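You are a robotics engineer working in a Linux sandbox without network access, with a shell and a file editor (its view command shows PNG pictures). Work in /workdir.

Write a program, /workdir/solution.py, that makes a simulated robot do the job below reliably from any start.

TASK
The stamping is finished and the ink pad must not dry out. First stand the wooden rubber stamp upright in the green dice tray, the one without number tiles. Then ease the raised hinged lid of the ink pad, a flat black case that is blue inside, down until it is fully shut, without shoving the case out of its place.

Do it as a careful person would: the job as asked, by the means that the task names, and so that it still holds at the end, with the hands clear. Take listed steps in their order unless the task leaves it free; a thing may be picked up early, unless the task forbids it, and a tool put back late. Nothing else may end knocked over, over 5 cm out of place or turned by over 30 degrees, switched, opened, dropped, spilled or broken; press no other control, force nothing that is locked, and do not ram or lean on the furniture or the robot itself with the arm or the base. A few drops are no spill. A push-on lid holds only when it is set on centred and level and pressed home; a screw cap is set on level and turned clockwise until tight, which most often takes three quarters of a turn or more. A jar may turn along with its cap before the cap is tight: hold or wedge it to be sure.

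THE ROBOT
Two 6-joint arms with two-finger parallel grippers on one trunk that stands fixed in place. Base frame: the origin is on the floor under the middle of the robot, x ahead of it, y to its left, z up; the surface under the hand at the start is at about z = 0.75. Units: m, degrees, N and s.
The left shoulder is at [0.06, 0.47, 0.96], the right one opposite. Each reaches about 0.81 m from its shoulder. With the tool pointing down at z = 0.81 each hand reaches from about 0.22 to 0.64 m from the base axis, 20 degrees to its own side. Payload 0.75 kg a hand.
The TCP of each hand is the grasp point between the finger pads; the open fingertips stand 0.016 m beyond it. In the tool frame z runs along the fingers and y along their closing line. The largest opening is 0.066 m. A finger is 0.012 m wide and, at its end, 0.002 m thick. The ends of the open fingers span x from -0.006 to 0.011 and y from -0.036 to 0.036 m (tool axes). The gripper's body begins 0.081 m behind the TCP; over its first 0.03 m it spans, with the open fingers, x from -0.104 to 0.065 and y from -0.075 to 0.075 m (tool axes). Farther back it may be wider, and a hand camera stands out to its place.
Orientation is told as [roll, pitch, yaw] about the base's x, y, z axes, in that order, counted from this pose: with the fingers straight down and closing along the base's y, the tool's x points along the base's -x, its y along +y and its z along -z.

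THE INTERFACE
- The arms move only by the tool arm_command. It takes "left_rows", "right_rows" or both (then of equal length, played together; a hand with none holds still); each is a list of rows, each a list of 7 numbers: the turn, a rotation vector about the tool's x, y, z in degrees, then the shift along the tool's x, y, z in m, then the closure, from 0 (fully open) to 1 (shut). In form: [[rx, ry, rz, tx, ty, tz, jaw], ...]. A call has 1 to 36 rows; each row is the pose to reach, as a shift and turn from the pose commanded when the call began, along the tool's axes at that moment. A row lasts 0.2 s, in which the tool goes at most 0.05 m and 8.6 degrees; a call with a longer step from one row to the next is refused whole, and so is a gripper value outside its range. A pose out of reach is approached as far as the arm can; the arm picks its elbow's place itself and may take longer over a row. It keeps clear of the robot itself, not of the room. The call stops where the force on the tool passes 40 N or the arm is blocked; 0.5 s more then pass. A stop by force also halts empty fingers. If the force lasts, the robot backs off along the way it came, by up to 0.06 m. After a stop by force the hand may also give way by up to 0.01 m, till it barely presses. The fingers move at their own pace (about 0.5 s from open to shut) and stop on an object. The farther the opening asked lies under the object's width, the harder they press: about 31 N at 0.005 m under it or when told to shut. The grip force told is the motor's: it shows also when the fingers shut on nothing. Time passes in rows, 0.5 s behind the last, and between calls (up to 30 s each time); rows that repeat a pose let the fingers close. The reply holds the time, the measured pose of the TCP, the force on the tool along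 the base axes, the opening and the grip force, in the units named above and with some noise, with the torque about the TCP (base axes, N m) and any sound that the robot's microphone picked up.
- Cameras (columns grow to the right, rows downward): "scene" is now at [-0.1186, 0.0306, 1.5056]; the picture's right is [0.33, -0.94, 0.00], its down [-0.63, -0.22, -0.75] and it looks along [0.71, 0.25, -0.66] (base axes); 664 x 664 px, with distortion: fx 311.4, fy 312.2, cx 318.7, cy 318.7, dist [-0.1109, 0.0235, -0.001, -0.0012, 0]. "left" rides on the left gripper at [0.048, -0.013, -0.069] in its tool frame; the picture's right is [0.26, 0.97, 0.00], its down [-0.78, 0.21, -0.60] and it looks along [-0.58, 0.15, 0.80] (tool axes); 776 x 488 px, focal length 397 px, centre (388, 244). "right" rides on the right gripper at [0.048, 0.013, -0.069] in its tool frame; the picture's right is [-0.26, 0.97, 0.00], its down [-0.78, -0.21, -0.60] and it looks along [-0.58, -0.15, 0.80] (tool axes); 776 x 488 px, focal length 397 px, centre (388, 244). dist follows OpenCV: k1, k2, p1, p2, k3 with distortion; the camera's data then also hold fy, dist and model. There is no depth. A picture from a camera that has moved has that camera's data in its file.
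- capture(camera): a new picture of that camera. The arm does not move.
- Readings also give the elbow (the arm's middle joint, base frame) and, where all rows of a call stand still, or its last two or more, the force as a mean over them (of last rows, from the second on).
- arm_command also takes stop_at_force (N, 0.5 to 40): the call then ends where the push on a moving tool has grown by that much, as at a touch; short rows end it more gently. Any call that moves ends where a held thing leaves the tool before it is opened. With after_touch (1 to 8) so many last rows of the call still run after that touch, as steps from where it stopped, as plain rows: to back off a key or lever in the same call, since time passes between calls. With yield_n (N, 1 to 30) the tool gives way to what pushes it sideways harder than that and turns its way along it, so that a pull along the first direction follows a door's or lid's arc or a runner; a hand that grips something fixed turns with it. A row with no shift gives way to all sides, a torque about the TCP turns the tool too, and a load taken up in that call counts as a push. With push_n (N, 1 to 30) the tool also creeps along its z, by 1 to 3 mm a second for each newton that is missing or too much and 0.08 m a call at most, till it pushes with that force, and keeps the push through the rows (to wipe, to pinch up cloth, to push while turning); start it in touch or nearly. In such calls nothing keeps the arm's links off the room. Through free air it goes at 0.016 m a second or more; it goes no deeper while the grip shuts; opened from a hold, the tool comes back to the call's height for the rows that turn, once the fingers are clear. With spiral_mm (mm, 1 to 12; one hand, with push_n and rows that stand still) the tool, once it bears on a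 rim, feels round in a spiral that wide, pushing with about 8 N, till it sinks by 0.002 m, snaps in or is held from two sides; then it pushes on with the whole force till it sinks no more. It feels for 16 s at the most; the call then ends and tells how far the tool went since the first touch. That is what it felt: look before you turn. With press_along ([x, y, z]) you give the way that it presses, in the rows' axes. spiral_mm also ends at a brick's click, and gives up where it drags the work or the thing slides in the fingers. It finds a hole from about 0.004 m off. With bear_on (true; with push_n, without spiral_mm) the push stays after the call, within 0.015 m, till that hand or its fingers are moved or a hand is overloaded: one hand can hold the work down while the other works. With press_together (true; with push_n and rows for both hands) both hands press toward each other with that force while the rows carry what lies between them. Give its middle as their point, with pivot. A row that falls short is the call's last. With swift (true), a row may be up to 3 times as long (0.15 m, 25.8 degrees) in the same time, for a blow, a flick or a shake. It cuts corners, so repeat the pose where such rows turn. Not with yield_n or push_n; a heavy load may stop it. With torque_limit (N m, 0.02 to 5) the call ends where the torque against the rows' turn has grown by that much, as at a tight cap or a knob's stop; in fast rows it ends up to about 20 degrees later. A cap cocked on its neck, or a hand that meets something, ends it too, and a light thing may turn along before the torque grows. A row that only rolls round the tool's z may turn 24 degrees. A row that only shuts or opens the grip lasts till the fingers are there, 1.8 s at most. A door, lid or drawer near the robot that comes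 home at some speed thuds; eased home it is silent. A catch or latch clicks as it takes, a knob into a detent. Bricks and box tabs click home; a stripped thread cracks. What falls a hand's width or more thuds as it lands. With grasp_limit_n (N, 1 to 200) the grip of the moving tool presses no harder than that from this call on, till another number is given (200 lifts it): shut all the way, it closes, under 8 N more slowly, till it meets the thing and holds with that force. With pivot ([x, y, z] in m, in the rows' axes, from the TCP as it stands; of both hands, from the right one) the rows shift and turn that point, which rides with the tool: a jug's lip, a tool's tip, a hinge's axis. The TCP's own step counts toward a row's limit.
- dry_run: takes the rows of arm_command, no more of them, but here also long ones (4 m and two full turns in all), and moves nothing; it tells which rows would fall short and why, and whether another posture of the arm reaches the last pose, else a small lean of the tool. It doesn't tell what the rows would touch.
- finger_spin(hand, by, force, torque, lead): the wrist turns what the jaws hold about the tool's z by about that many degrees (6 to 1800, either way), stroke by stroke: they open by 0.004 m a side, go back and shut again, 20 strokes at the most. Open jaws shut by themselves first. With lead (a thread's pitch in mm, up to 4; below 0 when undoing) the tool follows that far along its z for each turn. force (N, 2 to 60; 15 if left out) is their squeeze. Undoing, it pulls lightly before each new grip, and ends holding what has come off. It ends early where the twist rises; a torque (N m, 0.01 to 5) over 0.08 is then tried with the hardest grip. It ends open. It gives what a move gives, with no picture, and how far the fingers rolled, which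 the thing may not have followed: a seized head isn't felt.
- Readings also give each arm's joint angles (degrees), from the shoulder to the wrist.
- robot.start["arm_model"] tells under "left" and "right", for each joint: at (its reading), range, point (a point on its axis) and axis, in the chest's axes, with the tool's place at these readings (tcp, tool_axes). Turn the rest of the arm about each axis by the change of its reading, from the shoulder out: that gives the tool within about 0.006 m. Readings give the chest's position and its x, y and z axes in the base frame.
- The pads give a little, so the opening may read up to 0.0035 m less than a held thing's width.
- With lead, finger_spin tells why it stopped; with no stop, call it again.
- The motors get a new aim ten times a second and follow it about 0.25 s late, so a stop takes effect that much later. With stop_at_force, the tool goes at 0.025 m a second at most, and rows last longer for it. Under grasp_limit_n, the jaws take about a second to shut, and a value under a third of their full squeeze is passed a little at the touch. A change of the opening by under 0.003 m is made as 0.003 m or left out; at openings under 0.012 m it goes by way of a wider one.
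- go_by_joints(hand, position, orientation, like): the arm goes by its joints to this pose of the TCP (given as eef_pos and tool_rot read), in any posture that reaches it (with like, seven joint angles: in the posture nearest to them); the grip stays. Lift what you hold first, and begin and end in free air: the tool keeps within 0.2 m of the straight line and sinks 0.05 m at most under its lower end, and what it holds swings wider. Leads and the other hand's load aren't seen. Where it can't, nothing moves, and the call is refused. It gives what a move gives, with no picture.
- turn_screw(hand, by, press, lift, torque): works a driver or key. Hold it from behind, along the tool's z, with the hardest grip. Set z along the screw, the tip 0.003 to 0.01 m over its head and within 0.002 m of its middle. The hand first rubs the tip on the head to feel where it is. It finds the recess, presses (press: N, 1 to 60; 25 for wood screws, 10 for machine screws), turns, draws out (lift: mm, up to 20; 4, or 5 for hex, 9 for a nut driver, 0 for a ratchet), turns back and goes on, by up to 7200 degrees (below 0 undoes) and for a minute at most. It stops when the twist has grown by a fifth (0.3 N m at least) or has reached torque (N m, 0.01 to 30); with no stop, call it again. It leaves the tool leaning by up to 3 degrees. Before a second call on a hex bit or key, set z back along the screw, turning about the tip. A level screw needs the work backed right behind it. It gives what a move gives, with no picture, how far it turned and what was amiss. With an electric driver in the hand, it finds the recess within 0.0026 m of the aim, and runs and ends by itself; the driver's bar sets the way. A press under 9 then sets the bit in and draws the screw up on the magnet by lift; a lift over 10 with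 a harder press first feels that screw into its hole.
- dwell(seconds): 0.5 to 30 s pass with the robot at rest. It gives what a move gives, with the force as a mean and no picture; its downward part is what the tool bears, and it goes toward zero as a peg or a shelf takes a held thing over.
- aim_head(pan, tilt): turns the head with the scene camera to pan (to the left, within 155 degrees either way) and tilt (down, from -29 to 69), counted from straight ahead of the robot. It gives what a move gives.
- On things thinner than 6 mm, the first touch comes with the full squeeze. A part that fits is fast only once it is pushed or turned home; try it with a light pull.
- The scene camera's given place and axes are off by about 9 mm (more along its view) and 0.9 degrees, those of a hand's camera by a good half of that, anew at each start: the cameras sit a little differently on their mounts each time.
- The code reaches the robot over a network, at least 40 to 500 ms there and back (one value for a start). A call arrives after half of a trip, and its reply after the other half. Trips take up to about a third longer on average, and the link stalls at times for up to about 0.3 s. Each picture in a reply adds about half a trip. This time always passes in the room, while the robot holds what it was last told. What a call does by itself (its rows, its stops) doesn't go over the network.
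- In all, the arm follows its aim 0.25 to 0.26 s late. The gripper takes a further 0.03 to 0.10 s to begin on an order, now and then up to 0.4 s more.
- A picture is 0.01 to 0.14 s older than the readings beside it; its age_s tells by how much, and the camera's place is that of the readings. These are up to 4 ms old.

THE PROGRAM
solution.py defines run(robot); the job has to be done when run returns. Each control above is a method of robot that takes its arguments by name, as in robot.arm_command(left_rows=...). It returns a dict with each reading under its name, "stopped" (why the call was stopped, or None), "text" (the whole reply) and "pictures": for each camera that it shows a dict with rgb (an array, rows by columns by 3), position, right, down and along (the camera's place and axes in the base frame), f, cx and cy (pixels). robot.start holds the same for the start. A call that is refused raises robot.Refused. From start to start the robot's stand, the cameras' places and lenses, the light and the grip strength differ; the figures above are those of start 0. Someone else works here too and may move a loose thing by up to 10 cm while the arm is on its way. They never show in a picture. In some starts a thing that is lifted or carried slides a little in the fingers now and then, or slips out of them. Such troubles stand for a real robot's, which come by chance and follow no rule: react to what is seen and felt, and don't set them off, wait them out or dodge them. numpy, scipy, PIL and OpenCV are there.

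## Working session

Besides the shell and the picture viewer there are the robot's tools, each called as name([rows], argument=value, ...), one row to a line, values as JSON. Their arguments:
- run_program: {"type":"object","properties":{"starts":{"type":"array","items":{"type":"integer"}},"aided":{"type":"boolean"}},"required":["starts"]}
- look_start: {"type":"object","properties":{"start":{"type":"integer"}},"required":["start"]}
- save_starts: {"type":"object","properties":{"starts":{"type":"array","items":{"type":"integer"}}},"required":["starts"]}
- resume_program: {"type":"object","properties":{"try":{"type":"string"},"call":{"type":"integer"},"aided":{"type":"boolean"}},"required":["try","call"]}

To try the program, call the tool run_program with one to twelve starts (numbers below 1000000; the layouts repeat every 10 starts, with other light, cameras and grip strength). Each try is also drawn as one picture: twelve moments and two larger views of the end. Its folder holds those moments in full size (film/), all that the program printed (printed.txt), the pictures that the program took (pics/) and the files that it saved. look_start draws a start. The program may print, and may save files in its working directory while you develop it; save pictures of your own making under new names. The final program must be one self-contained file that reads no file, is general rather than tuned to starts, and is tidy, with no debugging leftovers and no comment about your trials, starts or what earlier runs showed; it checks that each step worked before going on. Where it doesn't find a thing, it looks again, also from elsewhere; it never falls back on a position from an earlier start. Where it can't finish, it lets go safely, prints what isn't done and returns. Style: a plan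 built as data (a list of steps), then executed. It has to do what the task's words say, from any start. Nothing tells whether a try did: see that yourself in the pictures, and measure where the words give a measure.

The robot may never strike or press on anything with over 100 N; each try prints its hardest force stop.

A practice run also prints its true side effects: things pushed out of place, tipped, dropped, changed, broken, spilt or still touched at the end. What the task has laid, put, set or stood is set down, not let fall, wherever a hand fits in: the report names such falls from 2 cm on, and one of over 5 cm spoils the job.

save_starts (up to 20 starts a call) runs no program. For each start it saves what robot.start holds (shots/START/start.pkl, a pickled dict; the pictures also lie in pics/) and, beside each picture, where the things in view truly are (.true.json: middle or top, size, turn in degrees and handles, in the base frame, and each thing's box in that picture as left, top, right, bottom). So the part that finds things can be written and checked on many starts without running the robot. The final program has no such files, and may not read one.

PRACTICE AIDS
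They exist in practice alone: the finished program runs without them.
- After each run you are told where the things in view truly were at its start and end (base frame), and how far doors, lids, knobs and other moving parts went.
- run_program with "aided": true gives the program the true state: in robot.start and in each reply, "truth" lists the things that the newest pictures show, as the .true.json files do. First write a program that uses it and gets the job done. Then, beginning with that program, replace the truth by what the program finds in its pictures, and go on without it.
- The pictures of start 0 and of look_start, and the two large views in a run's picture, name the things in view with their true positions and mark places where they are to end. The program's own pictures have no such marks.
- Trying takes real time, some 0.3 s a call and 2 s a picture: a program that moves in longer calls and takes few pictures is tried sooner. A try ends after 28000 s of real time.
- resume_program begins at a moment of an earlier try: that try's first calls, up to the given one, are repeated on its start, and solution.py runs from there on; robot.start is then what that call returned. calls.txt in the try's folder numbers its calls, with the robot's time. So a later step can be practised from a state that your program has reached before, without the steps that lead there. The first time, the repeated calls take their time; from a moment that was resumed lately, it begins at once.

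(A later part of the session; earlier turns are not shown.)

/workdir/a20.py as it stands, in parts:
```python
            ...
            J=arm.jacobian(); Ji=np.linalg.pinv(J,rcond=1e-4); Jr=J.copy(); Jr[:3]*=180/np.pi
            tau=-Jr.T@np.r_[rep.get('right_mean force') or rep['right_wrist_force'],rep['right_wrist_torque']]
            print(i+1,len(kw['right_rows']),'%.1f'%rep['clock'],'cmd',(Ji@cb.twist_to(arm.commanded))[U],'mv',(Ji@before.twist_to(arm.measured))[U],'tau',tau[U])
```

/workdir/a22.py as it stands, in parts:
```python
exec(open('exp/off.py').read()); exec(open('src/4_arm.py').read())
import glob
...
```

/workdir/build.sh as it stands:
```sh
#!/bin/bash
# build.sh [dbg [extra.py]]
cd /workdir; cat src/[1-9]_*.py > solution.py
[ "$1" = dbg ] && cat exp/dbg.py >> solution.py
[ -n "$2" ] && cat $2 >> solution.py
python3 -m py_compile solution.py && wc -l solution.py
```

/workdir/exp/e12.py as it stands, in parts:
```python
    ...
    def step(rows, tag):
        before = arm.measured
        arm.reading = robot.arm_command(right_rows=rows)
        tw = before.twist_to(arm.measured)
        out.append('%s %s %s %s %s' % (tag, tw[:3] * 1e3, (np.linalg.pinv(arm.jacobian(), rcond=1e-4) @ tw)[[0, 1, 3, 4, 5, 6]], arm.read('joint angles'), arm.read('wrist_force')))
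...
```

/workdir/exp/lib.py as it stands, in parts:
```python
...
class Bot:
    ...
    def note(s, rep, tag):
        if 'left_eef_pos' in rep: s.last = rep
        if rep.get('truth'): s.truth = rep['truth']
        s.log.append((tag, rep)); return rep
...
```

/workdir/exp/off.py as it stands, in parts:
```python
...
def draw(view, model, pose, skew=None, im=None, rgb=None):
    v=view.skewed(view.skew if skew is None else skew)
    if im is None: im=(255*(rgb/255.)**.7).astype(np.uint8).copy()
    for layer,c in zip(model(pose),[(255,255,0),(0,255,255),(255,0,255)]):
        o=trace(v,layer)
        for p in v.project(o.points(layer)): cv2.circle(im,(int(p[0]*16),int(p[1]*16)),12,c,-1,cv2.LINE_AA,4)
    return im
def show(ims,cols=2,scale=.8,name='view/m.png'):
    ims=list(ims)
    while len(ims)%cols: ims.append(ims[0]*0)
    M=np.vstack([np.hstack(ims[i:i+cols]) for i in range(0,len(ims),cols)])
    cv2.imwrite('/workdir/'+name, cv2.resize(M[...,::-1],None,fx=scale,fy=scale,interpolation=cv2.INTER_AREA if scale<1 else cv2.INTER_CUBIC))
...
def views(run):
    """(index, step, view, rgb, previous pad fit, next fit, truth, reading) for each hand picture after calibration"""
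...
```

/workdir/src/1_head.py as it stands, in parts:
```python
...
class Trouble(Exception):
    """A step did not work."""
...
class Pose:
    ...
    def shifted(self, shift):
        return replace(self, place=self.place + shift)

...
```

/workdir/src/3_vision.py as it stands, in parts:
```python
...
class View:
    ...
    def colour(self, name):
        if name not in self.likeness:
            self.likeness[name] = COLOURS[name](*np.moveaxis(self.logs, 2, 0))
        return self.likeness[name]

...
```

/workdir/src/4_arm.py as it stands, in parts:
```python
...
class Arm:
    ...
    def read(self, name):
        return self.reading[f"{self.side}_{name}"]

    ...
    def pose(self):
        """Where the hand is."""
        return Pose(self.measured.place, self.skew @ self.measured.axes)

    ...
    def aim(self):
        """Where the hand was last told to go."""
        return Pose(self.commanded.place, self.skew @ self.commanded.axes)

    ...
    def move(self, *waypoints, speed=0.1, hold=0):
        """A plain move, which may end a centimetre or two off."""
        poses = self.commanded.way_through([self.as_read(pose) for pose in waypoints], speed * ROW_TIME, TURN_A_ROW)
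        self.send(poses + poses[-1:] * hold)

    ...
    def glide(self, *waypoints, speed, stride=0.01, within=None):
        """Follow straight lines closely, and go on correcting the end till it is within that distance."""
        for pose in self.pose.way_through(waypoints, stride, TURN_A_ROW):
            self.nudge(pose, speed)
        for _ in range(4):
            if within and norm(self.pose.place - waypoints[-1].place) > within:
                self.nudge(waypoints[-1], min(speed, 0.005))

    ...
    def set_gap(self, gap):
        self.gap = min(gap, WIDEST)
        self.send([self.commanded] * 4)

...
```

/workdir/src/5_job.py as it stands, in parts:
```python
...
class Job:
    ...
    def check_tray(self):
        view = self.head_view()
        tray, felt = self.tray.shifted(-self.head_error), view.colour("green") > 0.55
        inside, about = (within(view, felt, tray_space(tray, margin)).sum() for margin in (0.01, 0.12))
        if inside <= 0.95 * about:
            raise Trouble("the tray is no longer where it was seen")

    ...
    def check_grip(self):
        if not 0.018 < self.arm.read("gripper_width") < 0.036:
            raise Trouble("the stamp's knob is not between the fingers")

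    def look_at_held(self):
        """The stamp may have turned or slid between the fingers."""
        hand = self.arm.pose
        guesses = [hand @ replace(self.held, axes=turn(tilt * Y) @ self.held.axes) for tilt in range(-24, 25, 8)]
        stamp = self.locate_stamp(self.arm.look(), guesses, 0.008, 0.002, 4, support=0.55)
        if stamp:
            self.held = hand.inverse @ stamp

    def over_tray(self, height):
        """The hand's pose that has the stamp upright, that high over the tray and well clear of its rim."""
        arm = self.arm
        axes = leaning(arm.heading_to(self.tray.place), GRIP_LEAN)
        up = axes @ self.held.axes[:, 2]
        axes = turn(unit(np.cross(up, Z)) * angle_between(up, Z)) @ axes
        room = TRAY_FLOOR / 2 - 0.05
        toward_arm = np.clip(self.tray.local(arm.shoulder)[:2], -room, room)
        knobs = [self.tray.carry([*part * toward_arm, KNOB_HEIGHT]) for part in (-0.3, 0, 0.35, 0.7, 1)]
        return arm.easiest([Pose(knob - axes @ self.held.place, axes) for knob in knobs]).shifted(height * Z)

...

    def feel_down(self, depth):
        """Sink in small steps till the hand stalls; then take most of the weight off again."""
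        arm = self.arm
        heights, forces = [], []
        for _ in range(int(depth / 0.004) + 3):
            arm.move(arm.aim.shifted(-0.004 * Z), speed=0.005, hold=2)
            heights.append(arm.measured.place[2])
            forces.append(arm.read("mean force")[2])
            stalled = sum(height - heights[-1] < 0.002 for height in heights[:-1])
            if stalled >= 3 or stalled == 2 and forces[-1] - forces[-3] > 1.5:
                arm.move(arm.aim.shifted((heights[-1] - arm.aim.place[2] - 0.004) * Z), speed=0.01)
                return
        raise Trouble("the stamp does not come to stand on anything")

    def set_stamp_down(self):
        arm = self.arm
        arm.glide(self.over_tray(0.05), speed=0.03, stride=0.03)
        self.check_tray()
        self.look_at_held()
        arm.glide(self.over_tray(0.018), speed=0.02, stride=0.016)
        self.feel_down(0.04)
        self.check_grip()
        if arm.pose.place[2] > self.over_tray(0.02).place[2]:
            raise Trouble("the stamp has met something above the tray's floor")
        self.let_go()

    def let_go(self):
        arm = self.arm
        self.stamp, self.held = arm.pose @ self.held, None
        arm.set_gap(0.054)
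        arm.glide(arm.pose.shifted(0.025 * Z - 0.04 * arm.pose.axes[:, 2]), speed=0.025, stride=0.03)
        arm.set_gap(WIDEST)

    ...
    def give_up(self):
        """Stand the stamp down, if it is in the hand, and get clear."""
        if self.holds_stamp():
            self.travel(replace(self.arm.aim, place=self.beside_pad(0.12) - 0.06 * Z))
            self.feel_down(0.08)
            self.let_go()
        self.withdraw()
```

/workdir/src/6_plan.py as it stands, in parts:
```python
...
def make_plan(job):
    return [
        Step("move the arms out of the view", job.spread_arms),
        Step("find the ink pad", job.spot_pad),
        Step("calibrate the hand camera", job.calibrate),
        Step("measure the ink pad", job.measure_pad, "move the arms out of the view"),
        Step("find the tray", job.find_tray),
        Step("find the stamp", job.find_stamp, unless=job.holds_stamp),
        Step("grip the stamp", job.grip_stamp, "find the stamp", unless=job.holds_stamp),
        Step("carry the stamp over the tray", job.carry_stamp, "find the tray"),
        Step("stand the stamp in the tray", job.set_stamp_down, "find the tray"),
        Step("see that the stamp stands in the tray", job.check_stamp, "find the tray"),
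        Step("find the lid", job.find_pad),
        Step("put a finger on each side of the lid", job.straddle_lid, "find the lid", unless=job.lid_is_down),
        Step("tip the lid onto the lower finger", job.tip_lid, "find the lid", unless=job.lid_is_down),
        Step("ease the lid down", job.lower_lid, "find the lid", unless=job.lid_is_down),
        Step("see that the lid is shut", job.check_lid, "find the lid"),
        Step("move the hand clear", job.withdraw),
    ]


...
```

```bash
cd /workdir && for s in 45 46 47 48 49 50; do echo "#### $s"; sed -n '/== stand the stamp/,/== see that the stamp/p' runs/026_start$s/dbg.txt | grep -v nudge | cut -c1-170 | head -$([ $s = 47 -o $s = 48 ] && echo 40 || echo 12); done
```

```text
#### 45
== stand the stamp in the tray 67.6 [0.379, 0.128, 0.908] 2
    held 70.4 [0.378, 0.129, 0.875] 2 9.0 [0.3818, 0.1265, 0.8925] 0.0277 [2.57, 3.98, 5.58]
    held 72.8 [0.378, 0.13, 0.85] 3 9.0 [0.3815, 0.1277, 0.8679] 0.0277 [2.16, 4.22, 5.12]
  locate_stamp FAIL sup 0.48 n 63 off [ 3.6 -3.8 -7.7] rot [  -1.2    1.1 -168.6] skew [ 3.2  0.6 -0.9] lid 0.0 111.3 others [0.39, 0.43, 0.35, 0.48]
    held 75.2 [0.378, 0.129, 0.841] 3 9.0 [0.3811, 0.1271, 0.8582] 0.0277 [1.77, 3.76, 5.16]
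    held 77.4 [0.378, 0.128, 0.826] 2 8.0 [0.3806, 0.1261, 0.8436] 0.0277 [-2.89, -5.56, 3.94]
    held 79.4 [0.38, 0.128, 0.818] 3 8.0 [0.3833, 0.126, 0.8358] 0.0277 [2.43, 3.51, 4.93]
    held 81.4 [0.38, 0.128, 0.813] 3 8.0 [0.3827, 0.1255, 0.8306] 0.0277 [2.57, 4.54, 4.69]
    held 83.4 [0.38, 0.127, 0.809] 3 8.0 [0.3828, 0.1254, 0.8273] 0.0277 [-0.73, -1.89, 4.72]
    held 85.4 [0.38, 0.128, 0.807] 3 8.0 [0.3827, 0.1254, 0.8244] 0.0277 [2.55, 3.9, 4.8]
    held 87.4 [0.38, 0.127, 0.801] 3 8.0 [0.3826, 0.125, 0.8183] 0.0277 [-2.48, -5.04, 4.29]
    held 89.4 [0.38, 0.127, 0.797] 3 8.0 [0.3826, 0.1253, 0.815] 0.0277 [-0.5, -1.35, 4.83]
#### 46
== stand the stamp in the tray 87.8 [0.431, 0.076, 0.902] 2
    held 91.2 [0.433, 0.078, 0.868] 2 12.0 [0.4329, 0.0815, 0.8912] 0.0285 [3.3, 3.64, 5.71]
    held 93.7 [0.432, 0.078, 0.848] 2 12.0 [0.4316, 0.0814, 0.8706] 0.0285 [1.33, 3.25, 5.08]
  locate_stamp OK sup 0.62 n 64 off [-1.9  1.7 -2.8] rot [  13.9    7.5 -173.1] skew [3.4 1.3 1.9] lid 0.0 111.3 others [0.46, 0.62, 0.39, 0.56]
    held 97.2 [0.431, 0.079, 0.842] 3 12.0 [0.4325, 0.0837, 0.8645] 0.0285 [-15.55, -23.19, -0.35]
    held 99.8 [0.43, 0.078, 0.827] 6 12.0 [0.4328, 0.0822, 0.8487] 0.0285 [-17.28, -24.07, 0.15]
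    held 102.3 [0.429, 0.078, 0.813] 10 12.0 [0.4337, 0.083, 0.8349] 0.0285 [-18.7, -26.07, 0.46]
    held 104.5 [0.428, 0.078, 0.81] 10 12.0 [0.4338, 0.0828, 0.8313] 0.0285 [-16.25, -23.3, 1.64]
    held 106.7 [0.429, 0.079, 0.809] 9 12.0 [0.4342, 0.0837, 0.8304] 0.0285 [-5.64, -8.29, 3.57]
    held 108.9 [0.43, 0.08, 0.807] 9 12.0 [0.4349, 0.0841, 0.8286] 0.0285 [3.9, 5.51, 4.71]
    held 111.2 [0.43, 0.079, 0.801] 9 12.0 [0.4344, 0.0837, 0.8222] 0.0285 [4.67, 7.68, 4.18]
    held 113.4 [0.43, 0.08, 0.8] 9 12.0 [0.4352, 0.0843, 0.8211] 0.0285 [-16.46, -23.9, 4.86]
#### 47
== stand the stamp in the tray 71.0 [0.413, 0.121, 0.902] 2
    held 73.9 [0.412, 0.123, 0.869] 2 11.0 [0.4105, 0.1279, 0.8929] 0.0278 [3.27, 4.79, 5.81]
    held 76.4 [0.41, 0.123, 0.844] 3 11.0 [0.4083, 0.128, 0.8679] 0.0278 [1.85, 4.61, 5.29]
  locate_stamp OK sup 0.60 n 72 off [-1.9  4.5 -0.9] rot [ 3.6  2.2 12.5] skew [1.6 2.  4.1] lid 0.0 111.4 others [0.59, 0.59, 0.37, 0.6]
    held 79.5 [0.402, 0.117, 0.823] 1 11.0 [0.4, 0.1227, 0.8471] 0.0278 [10.6, 18.16, -1.68]
    held 81.4 [0.397, 0.11, 0.807] 1 11.0 [0.3939, 0.1174, 0.8313] 0.0278 [15.15, 28.12, -5.92]
    held 83.2 [0.394, 0.107, 0.81] 3 10.0 [0.3901, 0.1141, 0.835] 0.0278 [14.94, 28.84, -6.09]
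    held 85.3 [0.394, 0.108, 0.811] 3 10.0 [0.3903, 0.1151, 0.836] 0.0278 [8.46, 15.47, -4.6]
    held 87.4 [0.394, 0.109, 0.812] 3 10.0 [0.3909, 0.1163, 0.8373] 0.0278 [8.77, 16.97, -2.87]
    held 89.5 [0.395, 0.11, 0.813] 3 10.0 [0.3909, 0.1173, 0.8381] 0.0278 [4.24, 8.34, -1.44]
    held 91.8 [0.397, 0.114, 0.815] 4 10.0 [0.3927, 0.1206, 0.8398] 0.0278 None
TROUBLE the stamp has met something above the tray's floor
    held 94.0 [0.392, 0.108, 0.852] 3 10.0 [0.3897, 0.1146, 0.8764] 0.0278 None
    held 95.5 [0.393, 0.11, 0.884] 3 11.0 [0.3904, 0.1167, 0.9087] 0.0278 [1.48, 1.9, -8.83]
== find the tray 95.5 [0.393, 0.11, 0.884] 3
    held 96.3 [0.393, 0.11, 0.885] 3 11.0 [0.3904, 0.1164, 0.9096] 0.0278 [6.37, 12.44, -6.04]
    held 100.6 [0.315, -0.174, 0.88] 4 9.0 [0.312, -0.1674, 0.9041] 0.0278 [8.7, 12.39, -4.74]
  tray [410.8 125.  753. ] [0.  0.  0.6] [0.4, 0.12, 0.756]
== carry the stamp over the tray 101.8 [0.315, -0.174, 0.88] 4
    held 103.1 [0.312, -0.177, 0.891] 3 9.0 [0.3096, -0.1713, 0.9149] 0.0278 None
    held 109.6 [0.395, 0.106, 0.902] 3 10.0 [0.3927, 0.1128, 0.9264] 0.0278 [-12.88, -26.82, -3.37]
== stand the stamp in the tray 109.6 [0.395, 0.106, 0.902] 3
    held 112.3 [0.394, 0.109, 0.879] 3 10.0 [0.3916, 0.1154, 0.904] 0.0278 [2.74, 5.33, 5.16]
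    held 115.2 [0.393, 0.108, 0.842] 3 10.0 [0.3898, 0.1151, 0.8671] 0.0278 [0.53, -1.6, 3.91]
  locate_stamp OK sup 0.78 n 92 off [-4.5  1.6  0.2] rot [ 2.4 -1.2 11.2] skew [1.6 2.  4.1] lid 0.0 111.4 others [0.77, 0.77, 0.77, 0.78]
    held 117.9 [0.393, 0.108, 0.832] 3 10.0 [0.3909, 0.1154, 0.8566] 0.0278 [-13.28, -26.06, 0.39]
    held 119.9 [0.396, 0.11, 0.821] 3 10.0 [0.3931, 0.1171, 0.8451] 0.0278 [-12.61, -24.06, 0.95]
    held 122.0 [0.395, 0.11, 0.812] 3 10.0 [0.3933, 0.1178, 0.8366] 0.0278 [-13.93, -27.05, 1.48]
    held 124.1 [0.396, 0.109, 0.808] 3 10.0 [0.3937, 0.1174, 0.833] 0.0278 [-11.74, -22.09, 2.89]
    held 126.1 [0.397, 0.111, 0.807] 3 10.0 [0.3943, 0.1191, 0.8316] 0.0278 [2.86, 7.07, 4.28]
    held 128.2 [0.397, 0.111, 0.804] 3 10.0 [0.3947, 0.119, 0.8288] 0.0278 [-0.35, -0.04, 4.71]
    held 130.3 [0.397, 0.111, 0.801] 3 10.0 [0.3948, 0.1189, 0.8253] 0.0278 [0.31, 0.92, 4.75]
    held 132.4 [0.397, 0.111, 0.797] 3 10.0 [0.3951, 0.1193, 0.821] 0.0278 [-0.25, 0.03, 5.14]
    held 134.4 [0.398, 0.112, 0.796] 3 10.0 [0.3955, 0.1202, 0.8211] 0.0278 [-1.04, -1.11, 6.99]
    held 136.5 [0.398, 0.113, 0.796] 3 10.0 [0.3959, 0.121, 0.8212] 0.0278 [-1.59, -2.06, 8.6]
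    held 138.3 [0.398, 0.113, 0.796] 3 10.0 [0.396, 0.1203, 0.8205] 0.0278 None
== see that the stamp stands in the tray 149.9 [0.398, 0.111, 0.795] 0
#### 48
== stand the stamp in the tray 70.7 [0.374, 0.146, 0.906] 2
    held 73.5 [0.373, 0.148, 0.873] 2 8.0 [0.3751, 0.1461, 0.8939] 0.0277 [2.42, 5.77, 5.47]
    held 75.9 [0.373, 0.147, 0.846] 2 8.0 [0.375, 0.1444, 0.8666] 0.0277 [3.95, 6.05, 5.15]
  locate_stamp OK sup 0.70 n 88 off [ 0.2 -4.9 -2.4] rot [2.8 0.5 8.7] skew [ 1.6 -0.6  3.2] lid 0.0 111.3 others [0.7, 0.69, 0.7, 0.69]
    held 78.8 [0.367, 0.143, 0.832] 1 8.0 [0.3691, 0.141, 0.8535] 0.0277 [10.45, 19.92, 0.19]
    held 80.8 [0.36, 0.139, 0.817] 1 8.0 [0.3624, 0.1376, 0.8385] 0.0277 [11.64, 23.28, -2.5]
    held 82.6 [0.355, 0.138, 0.812] 1 7.0 [0.3571, 0.137, 0.8326] 0.028 [11.52, 24.13, -2.49]
    held 84.6 [0.355, 0.139, 0.812] 1 8.0 [0.3571, 0.1378, 0.8334] 0.028 [3.07, 5.15, -1.1]
    held 86.6 [0.355, 0.139, 0.811] 1 8.0 [0.3573, 0.1378, 0.8317] 0.028 [8.63, 17.82, -0.33]
    held 88.6 [0.355, 0.14, 0.811] 1 8.0 [0.3574, 0.1383, 0.832] 0.028 [1.22, 1.37, 1.01]
    held 90.2 [0.356, 0.143, 0.811] 1 8.0 [0.358, 0.1408, 0.8328] 0.028 None
== see that the stamp stands in the tray 101.4 [0.371, 0.147, 0.795] 0
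#### 49
== stand the stamp in the tray 86.8 [0.379, 0.126, 0.9] 1
    held 89.8 [0.377, 0.128, 0.87] 1 10.0 [0.3732, 0.1359, 0.8921] 0.0278 [2.92, 5.71, 5.73]
    held 92.4 [0.377, 0.128, 0.841] 2 9.0 [0.3728, 0.1356, 0.8635] 0.0278 [1.56, 2.73, 4.65]
  locate_stamp FAIL sup 0.37 n 36 off [-9.   6.2  1.4] rot [ 21.5 -10.6  -8.3] skew [0.2 3.2 0.2] lid 0.0 111.3 others [0.28, 0.3, 0.3, 0.37]
    held 95.8 [0.378, 0.128, 0.825] 1 9.0 [0.373, 0.136, 0.8474] 0.0278 [-2.5, -5.01, 4.1]
    held 98.2 [0.379, 0.129, 0.814] 2 9.0 [0.3745, 0.137, 0.8363] 0.0278 [2.36, 6.54, 4.68]
    held 100.4 [0.378, 0.127, 0.809] 2 9.0 [0.3734, 0.135, 0.8314] 0.0278 [-0.43, -1.58, 3.97]
    held 102.6 [0.378, 0.127, 0.806] 2 9.0 [0.3734, 0.1349, 0.8287] 0.0278 [0.88, 2.53, 4.58]
    held 104.8 [0.378, 0.127, 0.801] 2 9.0 [0.3735, 0.1352, 0.8234] 0.0278 [1.26, 2.72, 4.33]
    held 107.0 [0.378, 0.127, 0.797] 2 9.0 [0.3734, 0.1346, 0.8195] 0.0278 [-0.99, -3.02, 4.57]
    held 109.2 [0.379, 0.128, 0.796] 2 9.0 [0.3739, 0.1355, 0.8184] 0.0278 [-5.22, -9.92, 6.69]
    held 111.4 [0.379, 0.129, 0.796] 2 9.0 [0.3743, 0.1368, 0.8183] 0.0278 [-1.23, -3.33, 7.72]
#### 50
== stand the stamp in the tray 72.4 [0.372, 0.15, 0.903] 4
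    held 75.5 [0.371, 0.151, 0.871] 4 5.0 [0.3758, 0.1478, 0.8952] 0.0283 [3.58, 6.55, 5.61]
    held 78.0 [0.37, 0.152, 0.848] 4 6.0 [0.3749, 0.1483, 0.8718] 0.0283 [3.24, 6.47, 5.39]
  locate_stamp OK sup 0.74 n 90 off [ 3.4 -6.7 -0.4] rot [ 5.  -1.9  6.6] skew [-0.5 -2.2  3.4] lid 0.0 111.4 others [0.72, 0.74, 0.74, 0.48]
    held 81.1 [0.364, 0.148, 0.835] 2 6.0 [0.3698, 0.1444, 0.8592] 0.0283 [2.15, 3.65, 3.64]
    held 83.4 [0.359, 0.146, 0.824] 1 6.0 [0.3645, 0.144, 0.848] 0.0283 [-10.92, -23.92, 0.73]
    held 85.7 [0.354, 0.144, 0.814] 1 6.0 [0.3592, 0.1418, 0.8389] 0.0283 [0.71, 0.35, 2.94]
    held 87.9 [0.353, 0.143, 0.811] 1 6.0 [0.3587, 0.1411, 0.8356] 0.0283 [1.66, 2.2, 4.62]
    held 90.0 [0.353, 0.144, 0.808] 1 6.0 [0.359, 0.1417, 0.8316] 0.0283 [3.81, 6.29, 4.97]
    held 92.1 [0.353, 0.143, 0.803] 1 6.0 [0.3587, 0.1414, 0.827] 0.0283 [1.26, 2.45, 4.21]
    held 94.2 [0.353, 0.143, 0.799] 1 6.0 [0.3587, 0.1415, 0.8231] 0.0283 [2.28, 3.31, 4.48]
    held 96.3 [0.353, 0.144, 0.796] 1 6.0 [0.3584, 0.1417, 0.82] 0.0283 [3.22, 7.35, 4.66]
```

```bash
cd /workdir
cat > a25.py <<'EOF'
exec(open('exp/off.py').read())
ims=[]
for run in sys.argv[1:]:
    v=[v for v in views(run) if v['step'].startswith('stand')][0]
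    f=v['fit']; view=v['view']
    im=draw(view,rubber_stamp,Pose(f['place'],f['axes']),rgb=v['rgb'])
    ims.append(im[60:,150:650]); ims.append(np.repeat((view.colour('varnish')*255).astype(np.uint8)[60:,150:650,None],3,2))
show(ims,4,.8)
EOF
python3 a25.py 026_start45 026_start46 026_start48 026_start49
```

```text
(no output)
```

View /workdir/view/m.png

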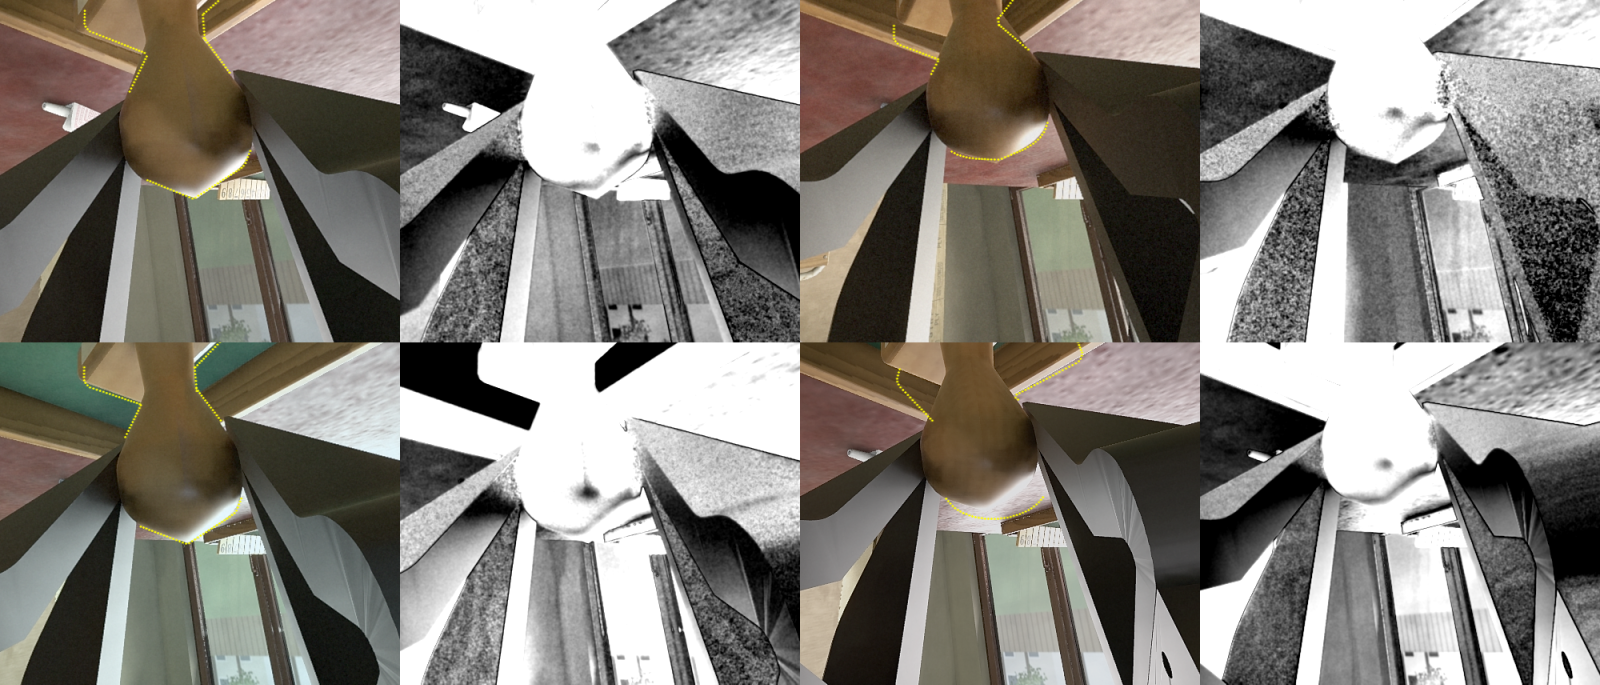

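```bash
cd /workdir && cat > a26.py <<'EOF'
import glob,re,sys,numpy as np
for pat in sys.argv[1:]:
  for d in sorted(glob.glob(f'runs/{pat}_start*')):
    t=open(d+'/dbg.txt').read()
    t=t[t.find('== stand the stamp'):]; t=t[:t.find('==',5)]
    k=max(m.end() for m in re.finditer(r'nudge.*\n(?=    held)',t)); 
    pre=re.findall(r'held (\S+) (\[.*?\]) (\S+) (\S+) (\[.*?\]) (\S+) (.*)',t[:k])[-2:]
    H=pre+re.findall(r'held (\S+) (\[.*?\]) (\S+) (\S+) (\[.*?\]) (\S+) (.*)',t[k:])
    z=[eval(h[4])[2] for h in H]
    print(d[5:],'%.0f'%((eval(H[1][1])[2]-.795)*1e3),' '.join('%.1f/%.1f%s'%((z[i-1]-z[i])*1e3,eval(H[i][6])[2],'*' if eval(H[i][1])[2]<.7965 else '') for i in range(1,len(H)) if H[i][6]!='None'))
EOF
python3 a26.py 022 023 024 025 026
```

```text
022_start22 16 11.5/4.4 4.6/4.3 3.0/4.5 2.2/5.3 2.0/6.8 0.6/8.5 0.4/9.0
022_start23 17 12.9/4.7 5.2/4.6 4.3/4.6 3.3/4.9 0.2/7.0 0.6/7.6
022_start29 14 11.3/4.9 4.4/4.3 4.6/4.7 3.2/5.3* 0.1/7.8* 0.0/8.5*
022_start30 19 11.0/5.1 7.0/3.8 3.7/4.3 3.2/4.6 3.5/4.4 -0.4/6.6 0.4/8.2
023_start31 23 18.1/4.7 4.6/4.8 4.7/4.5 2.4/4.9 6.7/4.1 0.8/6.0 0.2/8.3
023_start32 16 14.3/5.0 5.3/4.5 2.9/5.0 5.2/4.2 0.8/6.0 0.4/7.5
023_start33 18 11.9/5.2 4.3/4.6 4.6/4.8 3.0/5.2 4.4/5.1 0.3/7.3 0.5/9.0*
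023_start34 16 17.6/5.1 4.7/4.4 6.6/3.7 2.4/4.5 0.3/6.5 0.0/8.4
023_start35 24 14.3/5.2 3.4/5.2 3.6/5.1 6.4/4.3 2.4/4.5 5.0/4.8 1.6/6.3* 0.2/7.5*
023_start36 17 12.9/4.9 3.8/5.0 4.4/4.7 4.4/4.7 3.4/4.3* 0.3/6.9* 0.2/9.1*
023_start37 17 16.6/4.9 4.3/4.9 3.1/5.2 3.5/4.8 4.7/5.4 -0.2/6.7* 0.7/9.0*
023_start38 19 11.4/4.5 2.3/4.4 6.9/3.6 4.2/4.3 3.6/3.7 0.6/5.4* 0.8/6.9*
024_start31 22 12.4/4.2 3.7/4.2 4.3/4.3 1.7/4.8 6.9/4.4 3.4/4.2 0.8/5.8 0.4/7.6*
024_start34 17 16.7/4.8 6.7/4.1 6.4/3.4 2.1/4.6 0.1/5.5 0.2/7.3
024_start35 22 19.2/5.0 3.0/4.7 6.9/4.0 1.9/4.8 5.0/4.7 1.3/5.0 2.7/6.7* 0.3/8.2* 0.2/10.2*
024_start37 15 13.9/4.5 3.1/4.9 5.0/4.7 3.7/4.0 2.2/5.0* 0.3/7.3* 0.3/8.8*
024_start39 13 22.4/4.1 6.2/3.5 3.6/4.1 2.0/4.8* -0.3/6.9*
024_start40 19 8.5/4.7 6.0/4.5 2.8/4.3 5.2/4.2 3.4/4.4 0.6/5.7 0.5/6.9*
024_start41 22 15.1/4.1 2.5/4.6 3.7/4.8 5.0/4.5 5.1/4.1 3.3/4.6 0.3/6.5 0.9/8.6*
024_start42 18 11.6/4.9 5.2/4.7 3.0/5.1 4.1/4.2 4.2/6.4 -0.1/6.8 0.6/8.6*
024_start43 21 9.5/2.3 3.7/2.9 0.4/4.4 7.4/2.9 2.0/3.8 2.0/4.3 3.7/5.2* 0.1/5.9* 0.3/8.2*
024_start44 16 18.4/4.6 8.4/3.8 2.0/4.2 2.3/4.5 0.6/6.9 0.8/8.8
025_start31 22 19.3/3.5 1.9/4.4 3.3/4.5 5.8/4.3 3.4/4.5 5.4/4.7* -0.1/6.3* 0.6/8.3*
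025_start35 26 2.7/5.0 3.2/4.7 3.8/4.9 6.2/4.2 2.0/4.8 4.8/4.5 4.1/5.4 -0.3/6.8 0.6/8.2*
025_start39 14 15.8/4.8 5.0/4.7 5.7/4.2 2.8/4.6* -0.4/6.7* 0.2/8.6*
025_start40 15 14.3/3.7 1.8/4.7 9.1/3.0 0.0/4.4 2.0/5.0 0.3/6.5 1.0/7.9*
025_start41 22 12.2/4.4 2.9/4.9 4.4/4.2 4.1/4.6 4.6/4.2 4.9/4.9 -0.1/6.9* 0.8/8.5*
025_start43 15 12.7/2.4 3.2/3.4 1.3/4.6 3.6/4.5 4.4/4.9 0.0/6.4 0.3/7.4
026_start45 23 7.8/4.9 5.2/4.7 3.3/4.7 2.9/4.8 6.1/4.3 3.3/4.8 0.8/6.9 0.3/8.4*
026_start46 18 13.8/0.5 3.6/1.6 0.9/3.6 1.8/4.7 6.4/4.2 1.1/4.9 0.3/8.4
026_start47 15 -3.7/-6.1 -1.0/-4.6 -1.3/-2.9 -0.8/-1.4 -32.3/-8.8
026_start48 17 5.9/-2.5 -0.8/-1.1 1.7/-0.3 -0.3/1.0
026_start49 19 11.1/4.7 4.9/4.0 2.7/4.6 5.3/4.3 3.9/4.6 1.1/6.7* 0.1/7.7*
026_start50 19 9.1/2.9 3.3/4.6 4.0/5.0 4.6/4.2 3.9/4.5 3.1/4.7* 0.2/6.6* 0.0/8.2*
```

```bash
cd /workdir && python3 - <<'EOF'
p='/workdir/src/5_job.py'; s=open(p).read()
a=s.index('    def look_at_held(self):'); b=s.index('    def over_tray(self, height):')
s=s[:a]+s[b:]
s=s.replace('''        self.look_at_held()
''','')
a=s.index('    def feel_down(self, depth):'); b=s.index('    def let_go(self):')
s=s[:a]+'''    def feel_down(self, least, most):
        """Sink in small steps till the stamp stands, between these depths; then take most of the push off again.

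        It stands when the hand stalls and bears clearly more than the joints' friction gave in free air.
        """
        arm = self.arm
        top, forces, friction = arm.pose.place[2], [], np.inf
        while top - arm.pose.place[2] < most and arm.pose.place[2] - arm.aim.place[2] < 0.04:
            before = arm.pose.place[2]
            arm.move(arm.aim.shifted(-0.004 * Z), speed=0.005, hold=2)
            height = arm.pose.place[2]
            forces.append(arm.read("mean force")[2])
            if before - height > 0.002:
                friction = max(forces)
            elif top - height > least and forces[-1] > friction + 2:
                arm.move(arm.aim.shifted((height - arm.aim.place[2] - 0.004) * Z), speed=0.01)
                return
        raise Trouble("the stamp does not come to stand at the height where it should")

    def set_stamp_down(self):
        arm = self.arm
        arm.glide(self.over_tray(0.05), speed=0.03, stride=0.03)
        self.check_tray()
        arm.glide(self.over_tray(0.025), speed=0.02, stride=0.016)
        self.feel_down(0.01, 0.05)
        self.check_grip()
        self.let_go()

'''+s[b:]
s=s.replace("self.feel_down(0.08)","self.feel_down(0.01, 0.08)")
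open(p,'w').write(s)
EOF
cat > exp/e17.py <<'EOF'

_mp = make_plan
def make_plan(job):
    rng = np.random.default_rng(int(abs(job.robot.start['left_eef_pos'][0]) * 1e4 + abs(job.robot.start['right_wrist_force'][0]) * 10))
    done = set()
    def shift(name, lo=0.015):
        a = rng.uniform(0, 6.28); r = rng.uniform(lo, 0.1) if rng.random() < .6 else rng.uniform(lo, .035)
        d = r * np.array([np.cos(a), np.sin(a), 0]); print('# FAKE', name, (d * 1e3).round()[:2])
        setattr(job, name, getattr(job, name).shifted(d))
    def slip():
        arm = job.arm; print('# FAKE slip')
        arm.glide(arm.pose.shifted(.015 * Z), speed=.02, stride=.02)
        arm.set_gap(.05); arm.glide(arm.pose.shifted(.05 * Z), speed=.03, stride=.03); arm.set_gap(0)
    after = {'calibrate the hand camera': lambda: shift('pad'), 'find the stamp': lambda: shift('stamp'), 'grip the stamp': slip,
             'find the lid': lambda: shift('pad')}
    count = {}
    def wrap(step):
        def action():
            step.action(); count[step.name] = count.get(step.name, 0) + 1
            if step.name in after and count[step.name] == 1: after[step.name]()
            if step.name == 'grip the stamp' and count[step.name] == 2: shift('tray')
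        return replace(step, action=action)
    return [wrap(s) for s in _mp(job)]
EOF
./build.sh dbg exp/e17.py
```

```text
1079 solution.py
```

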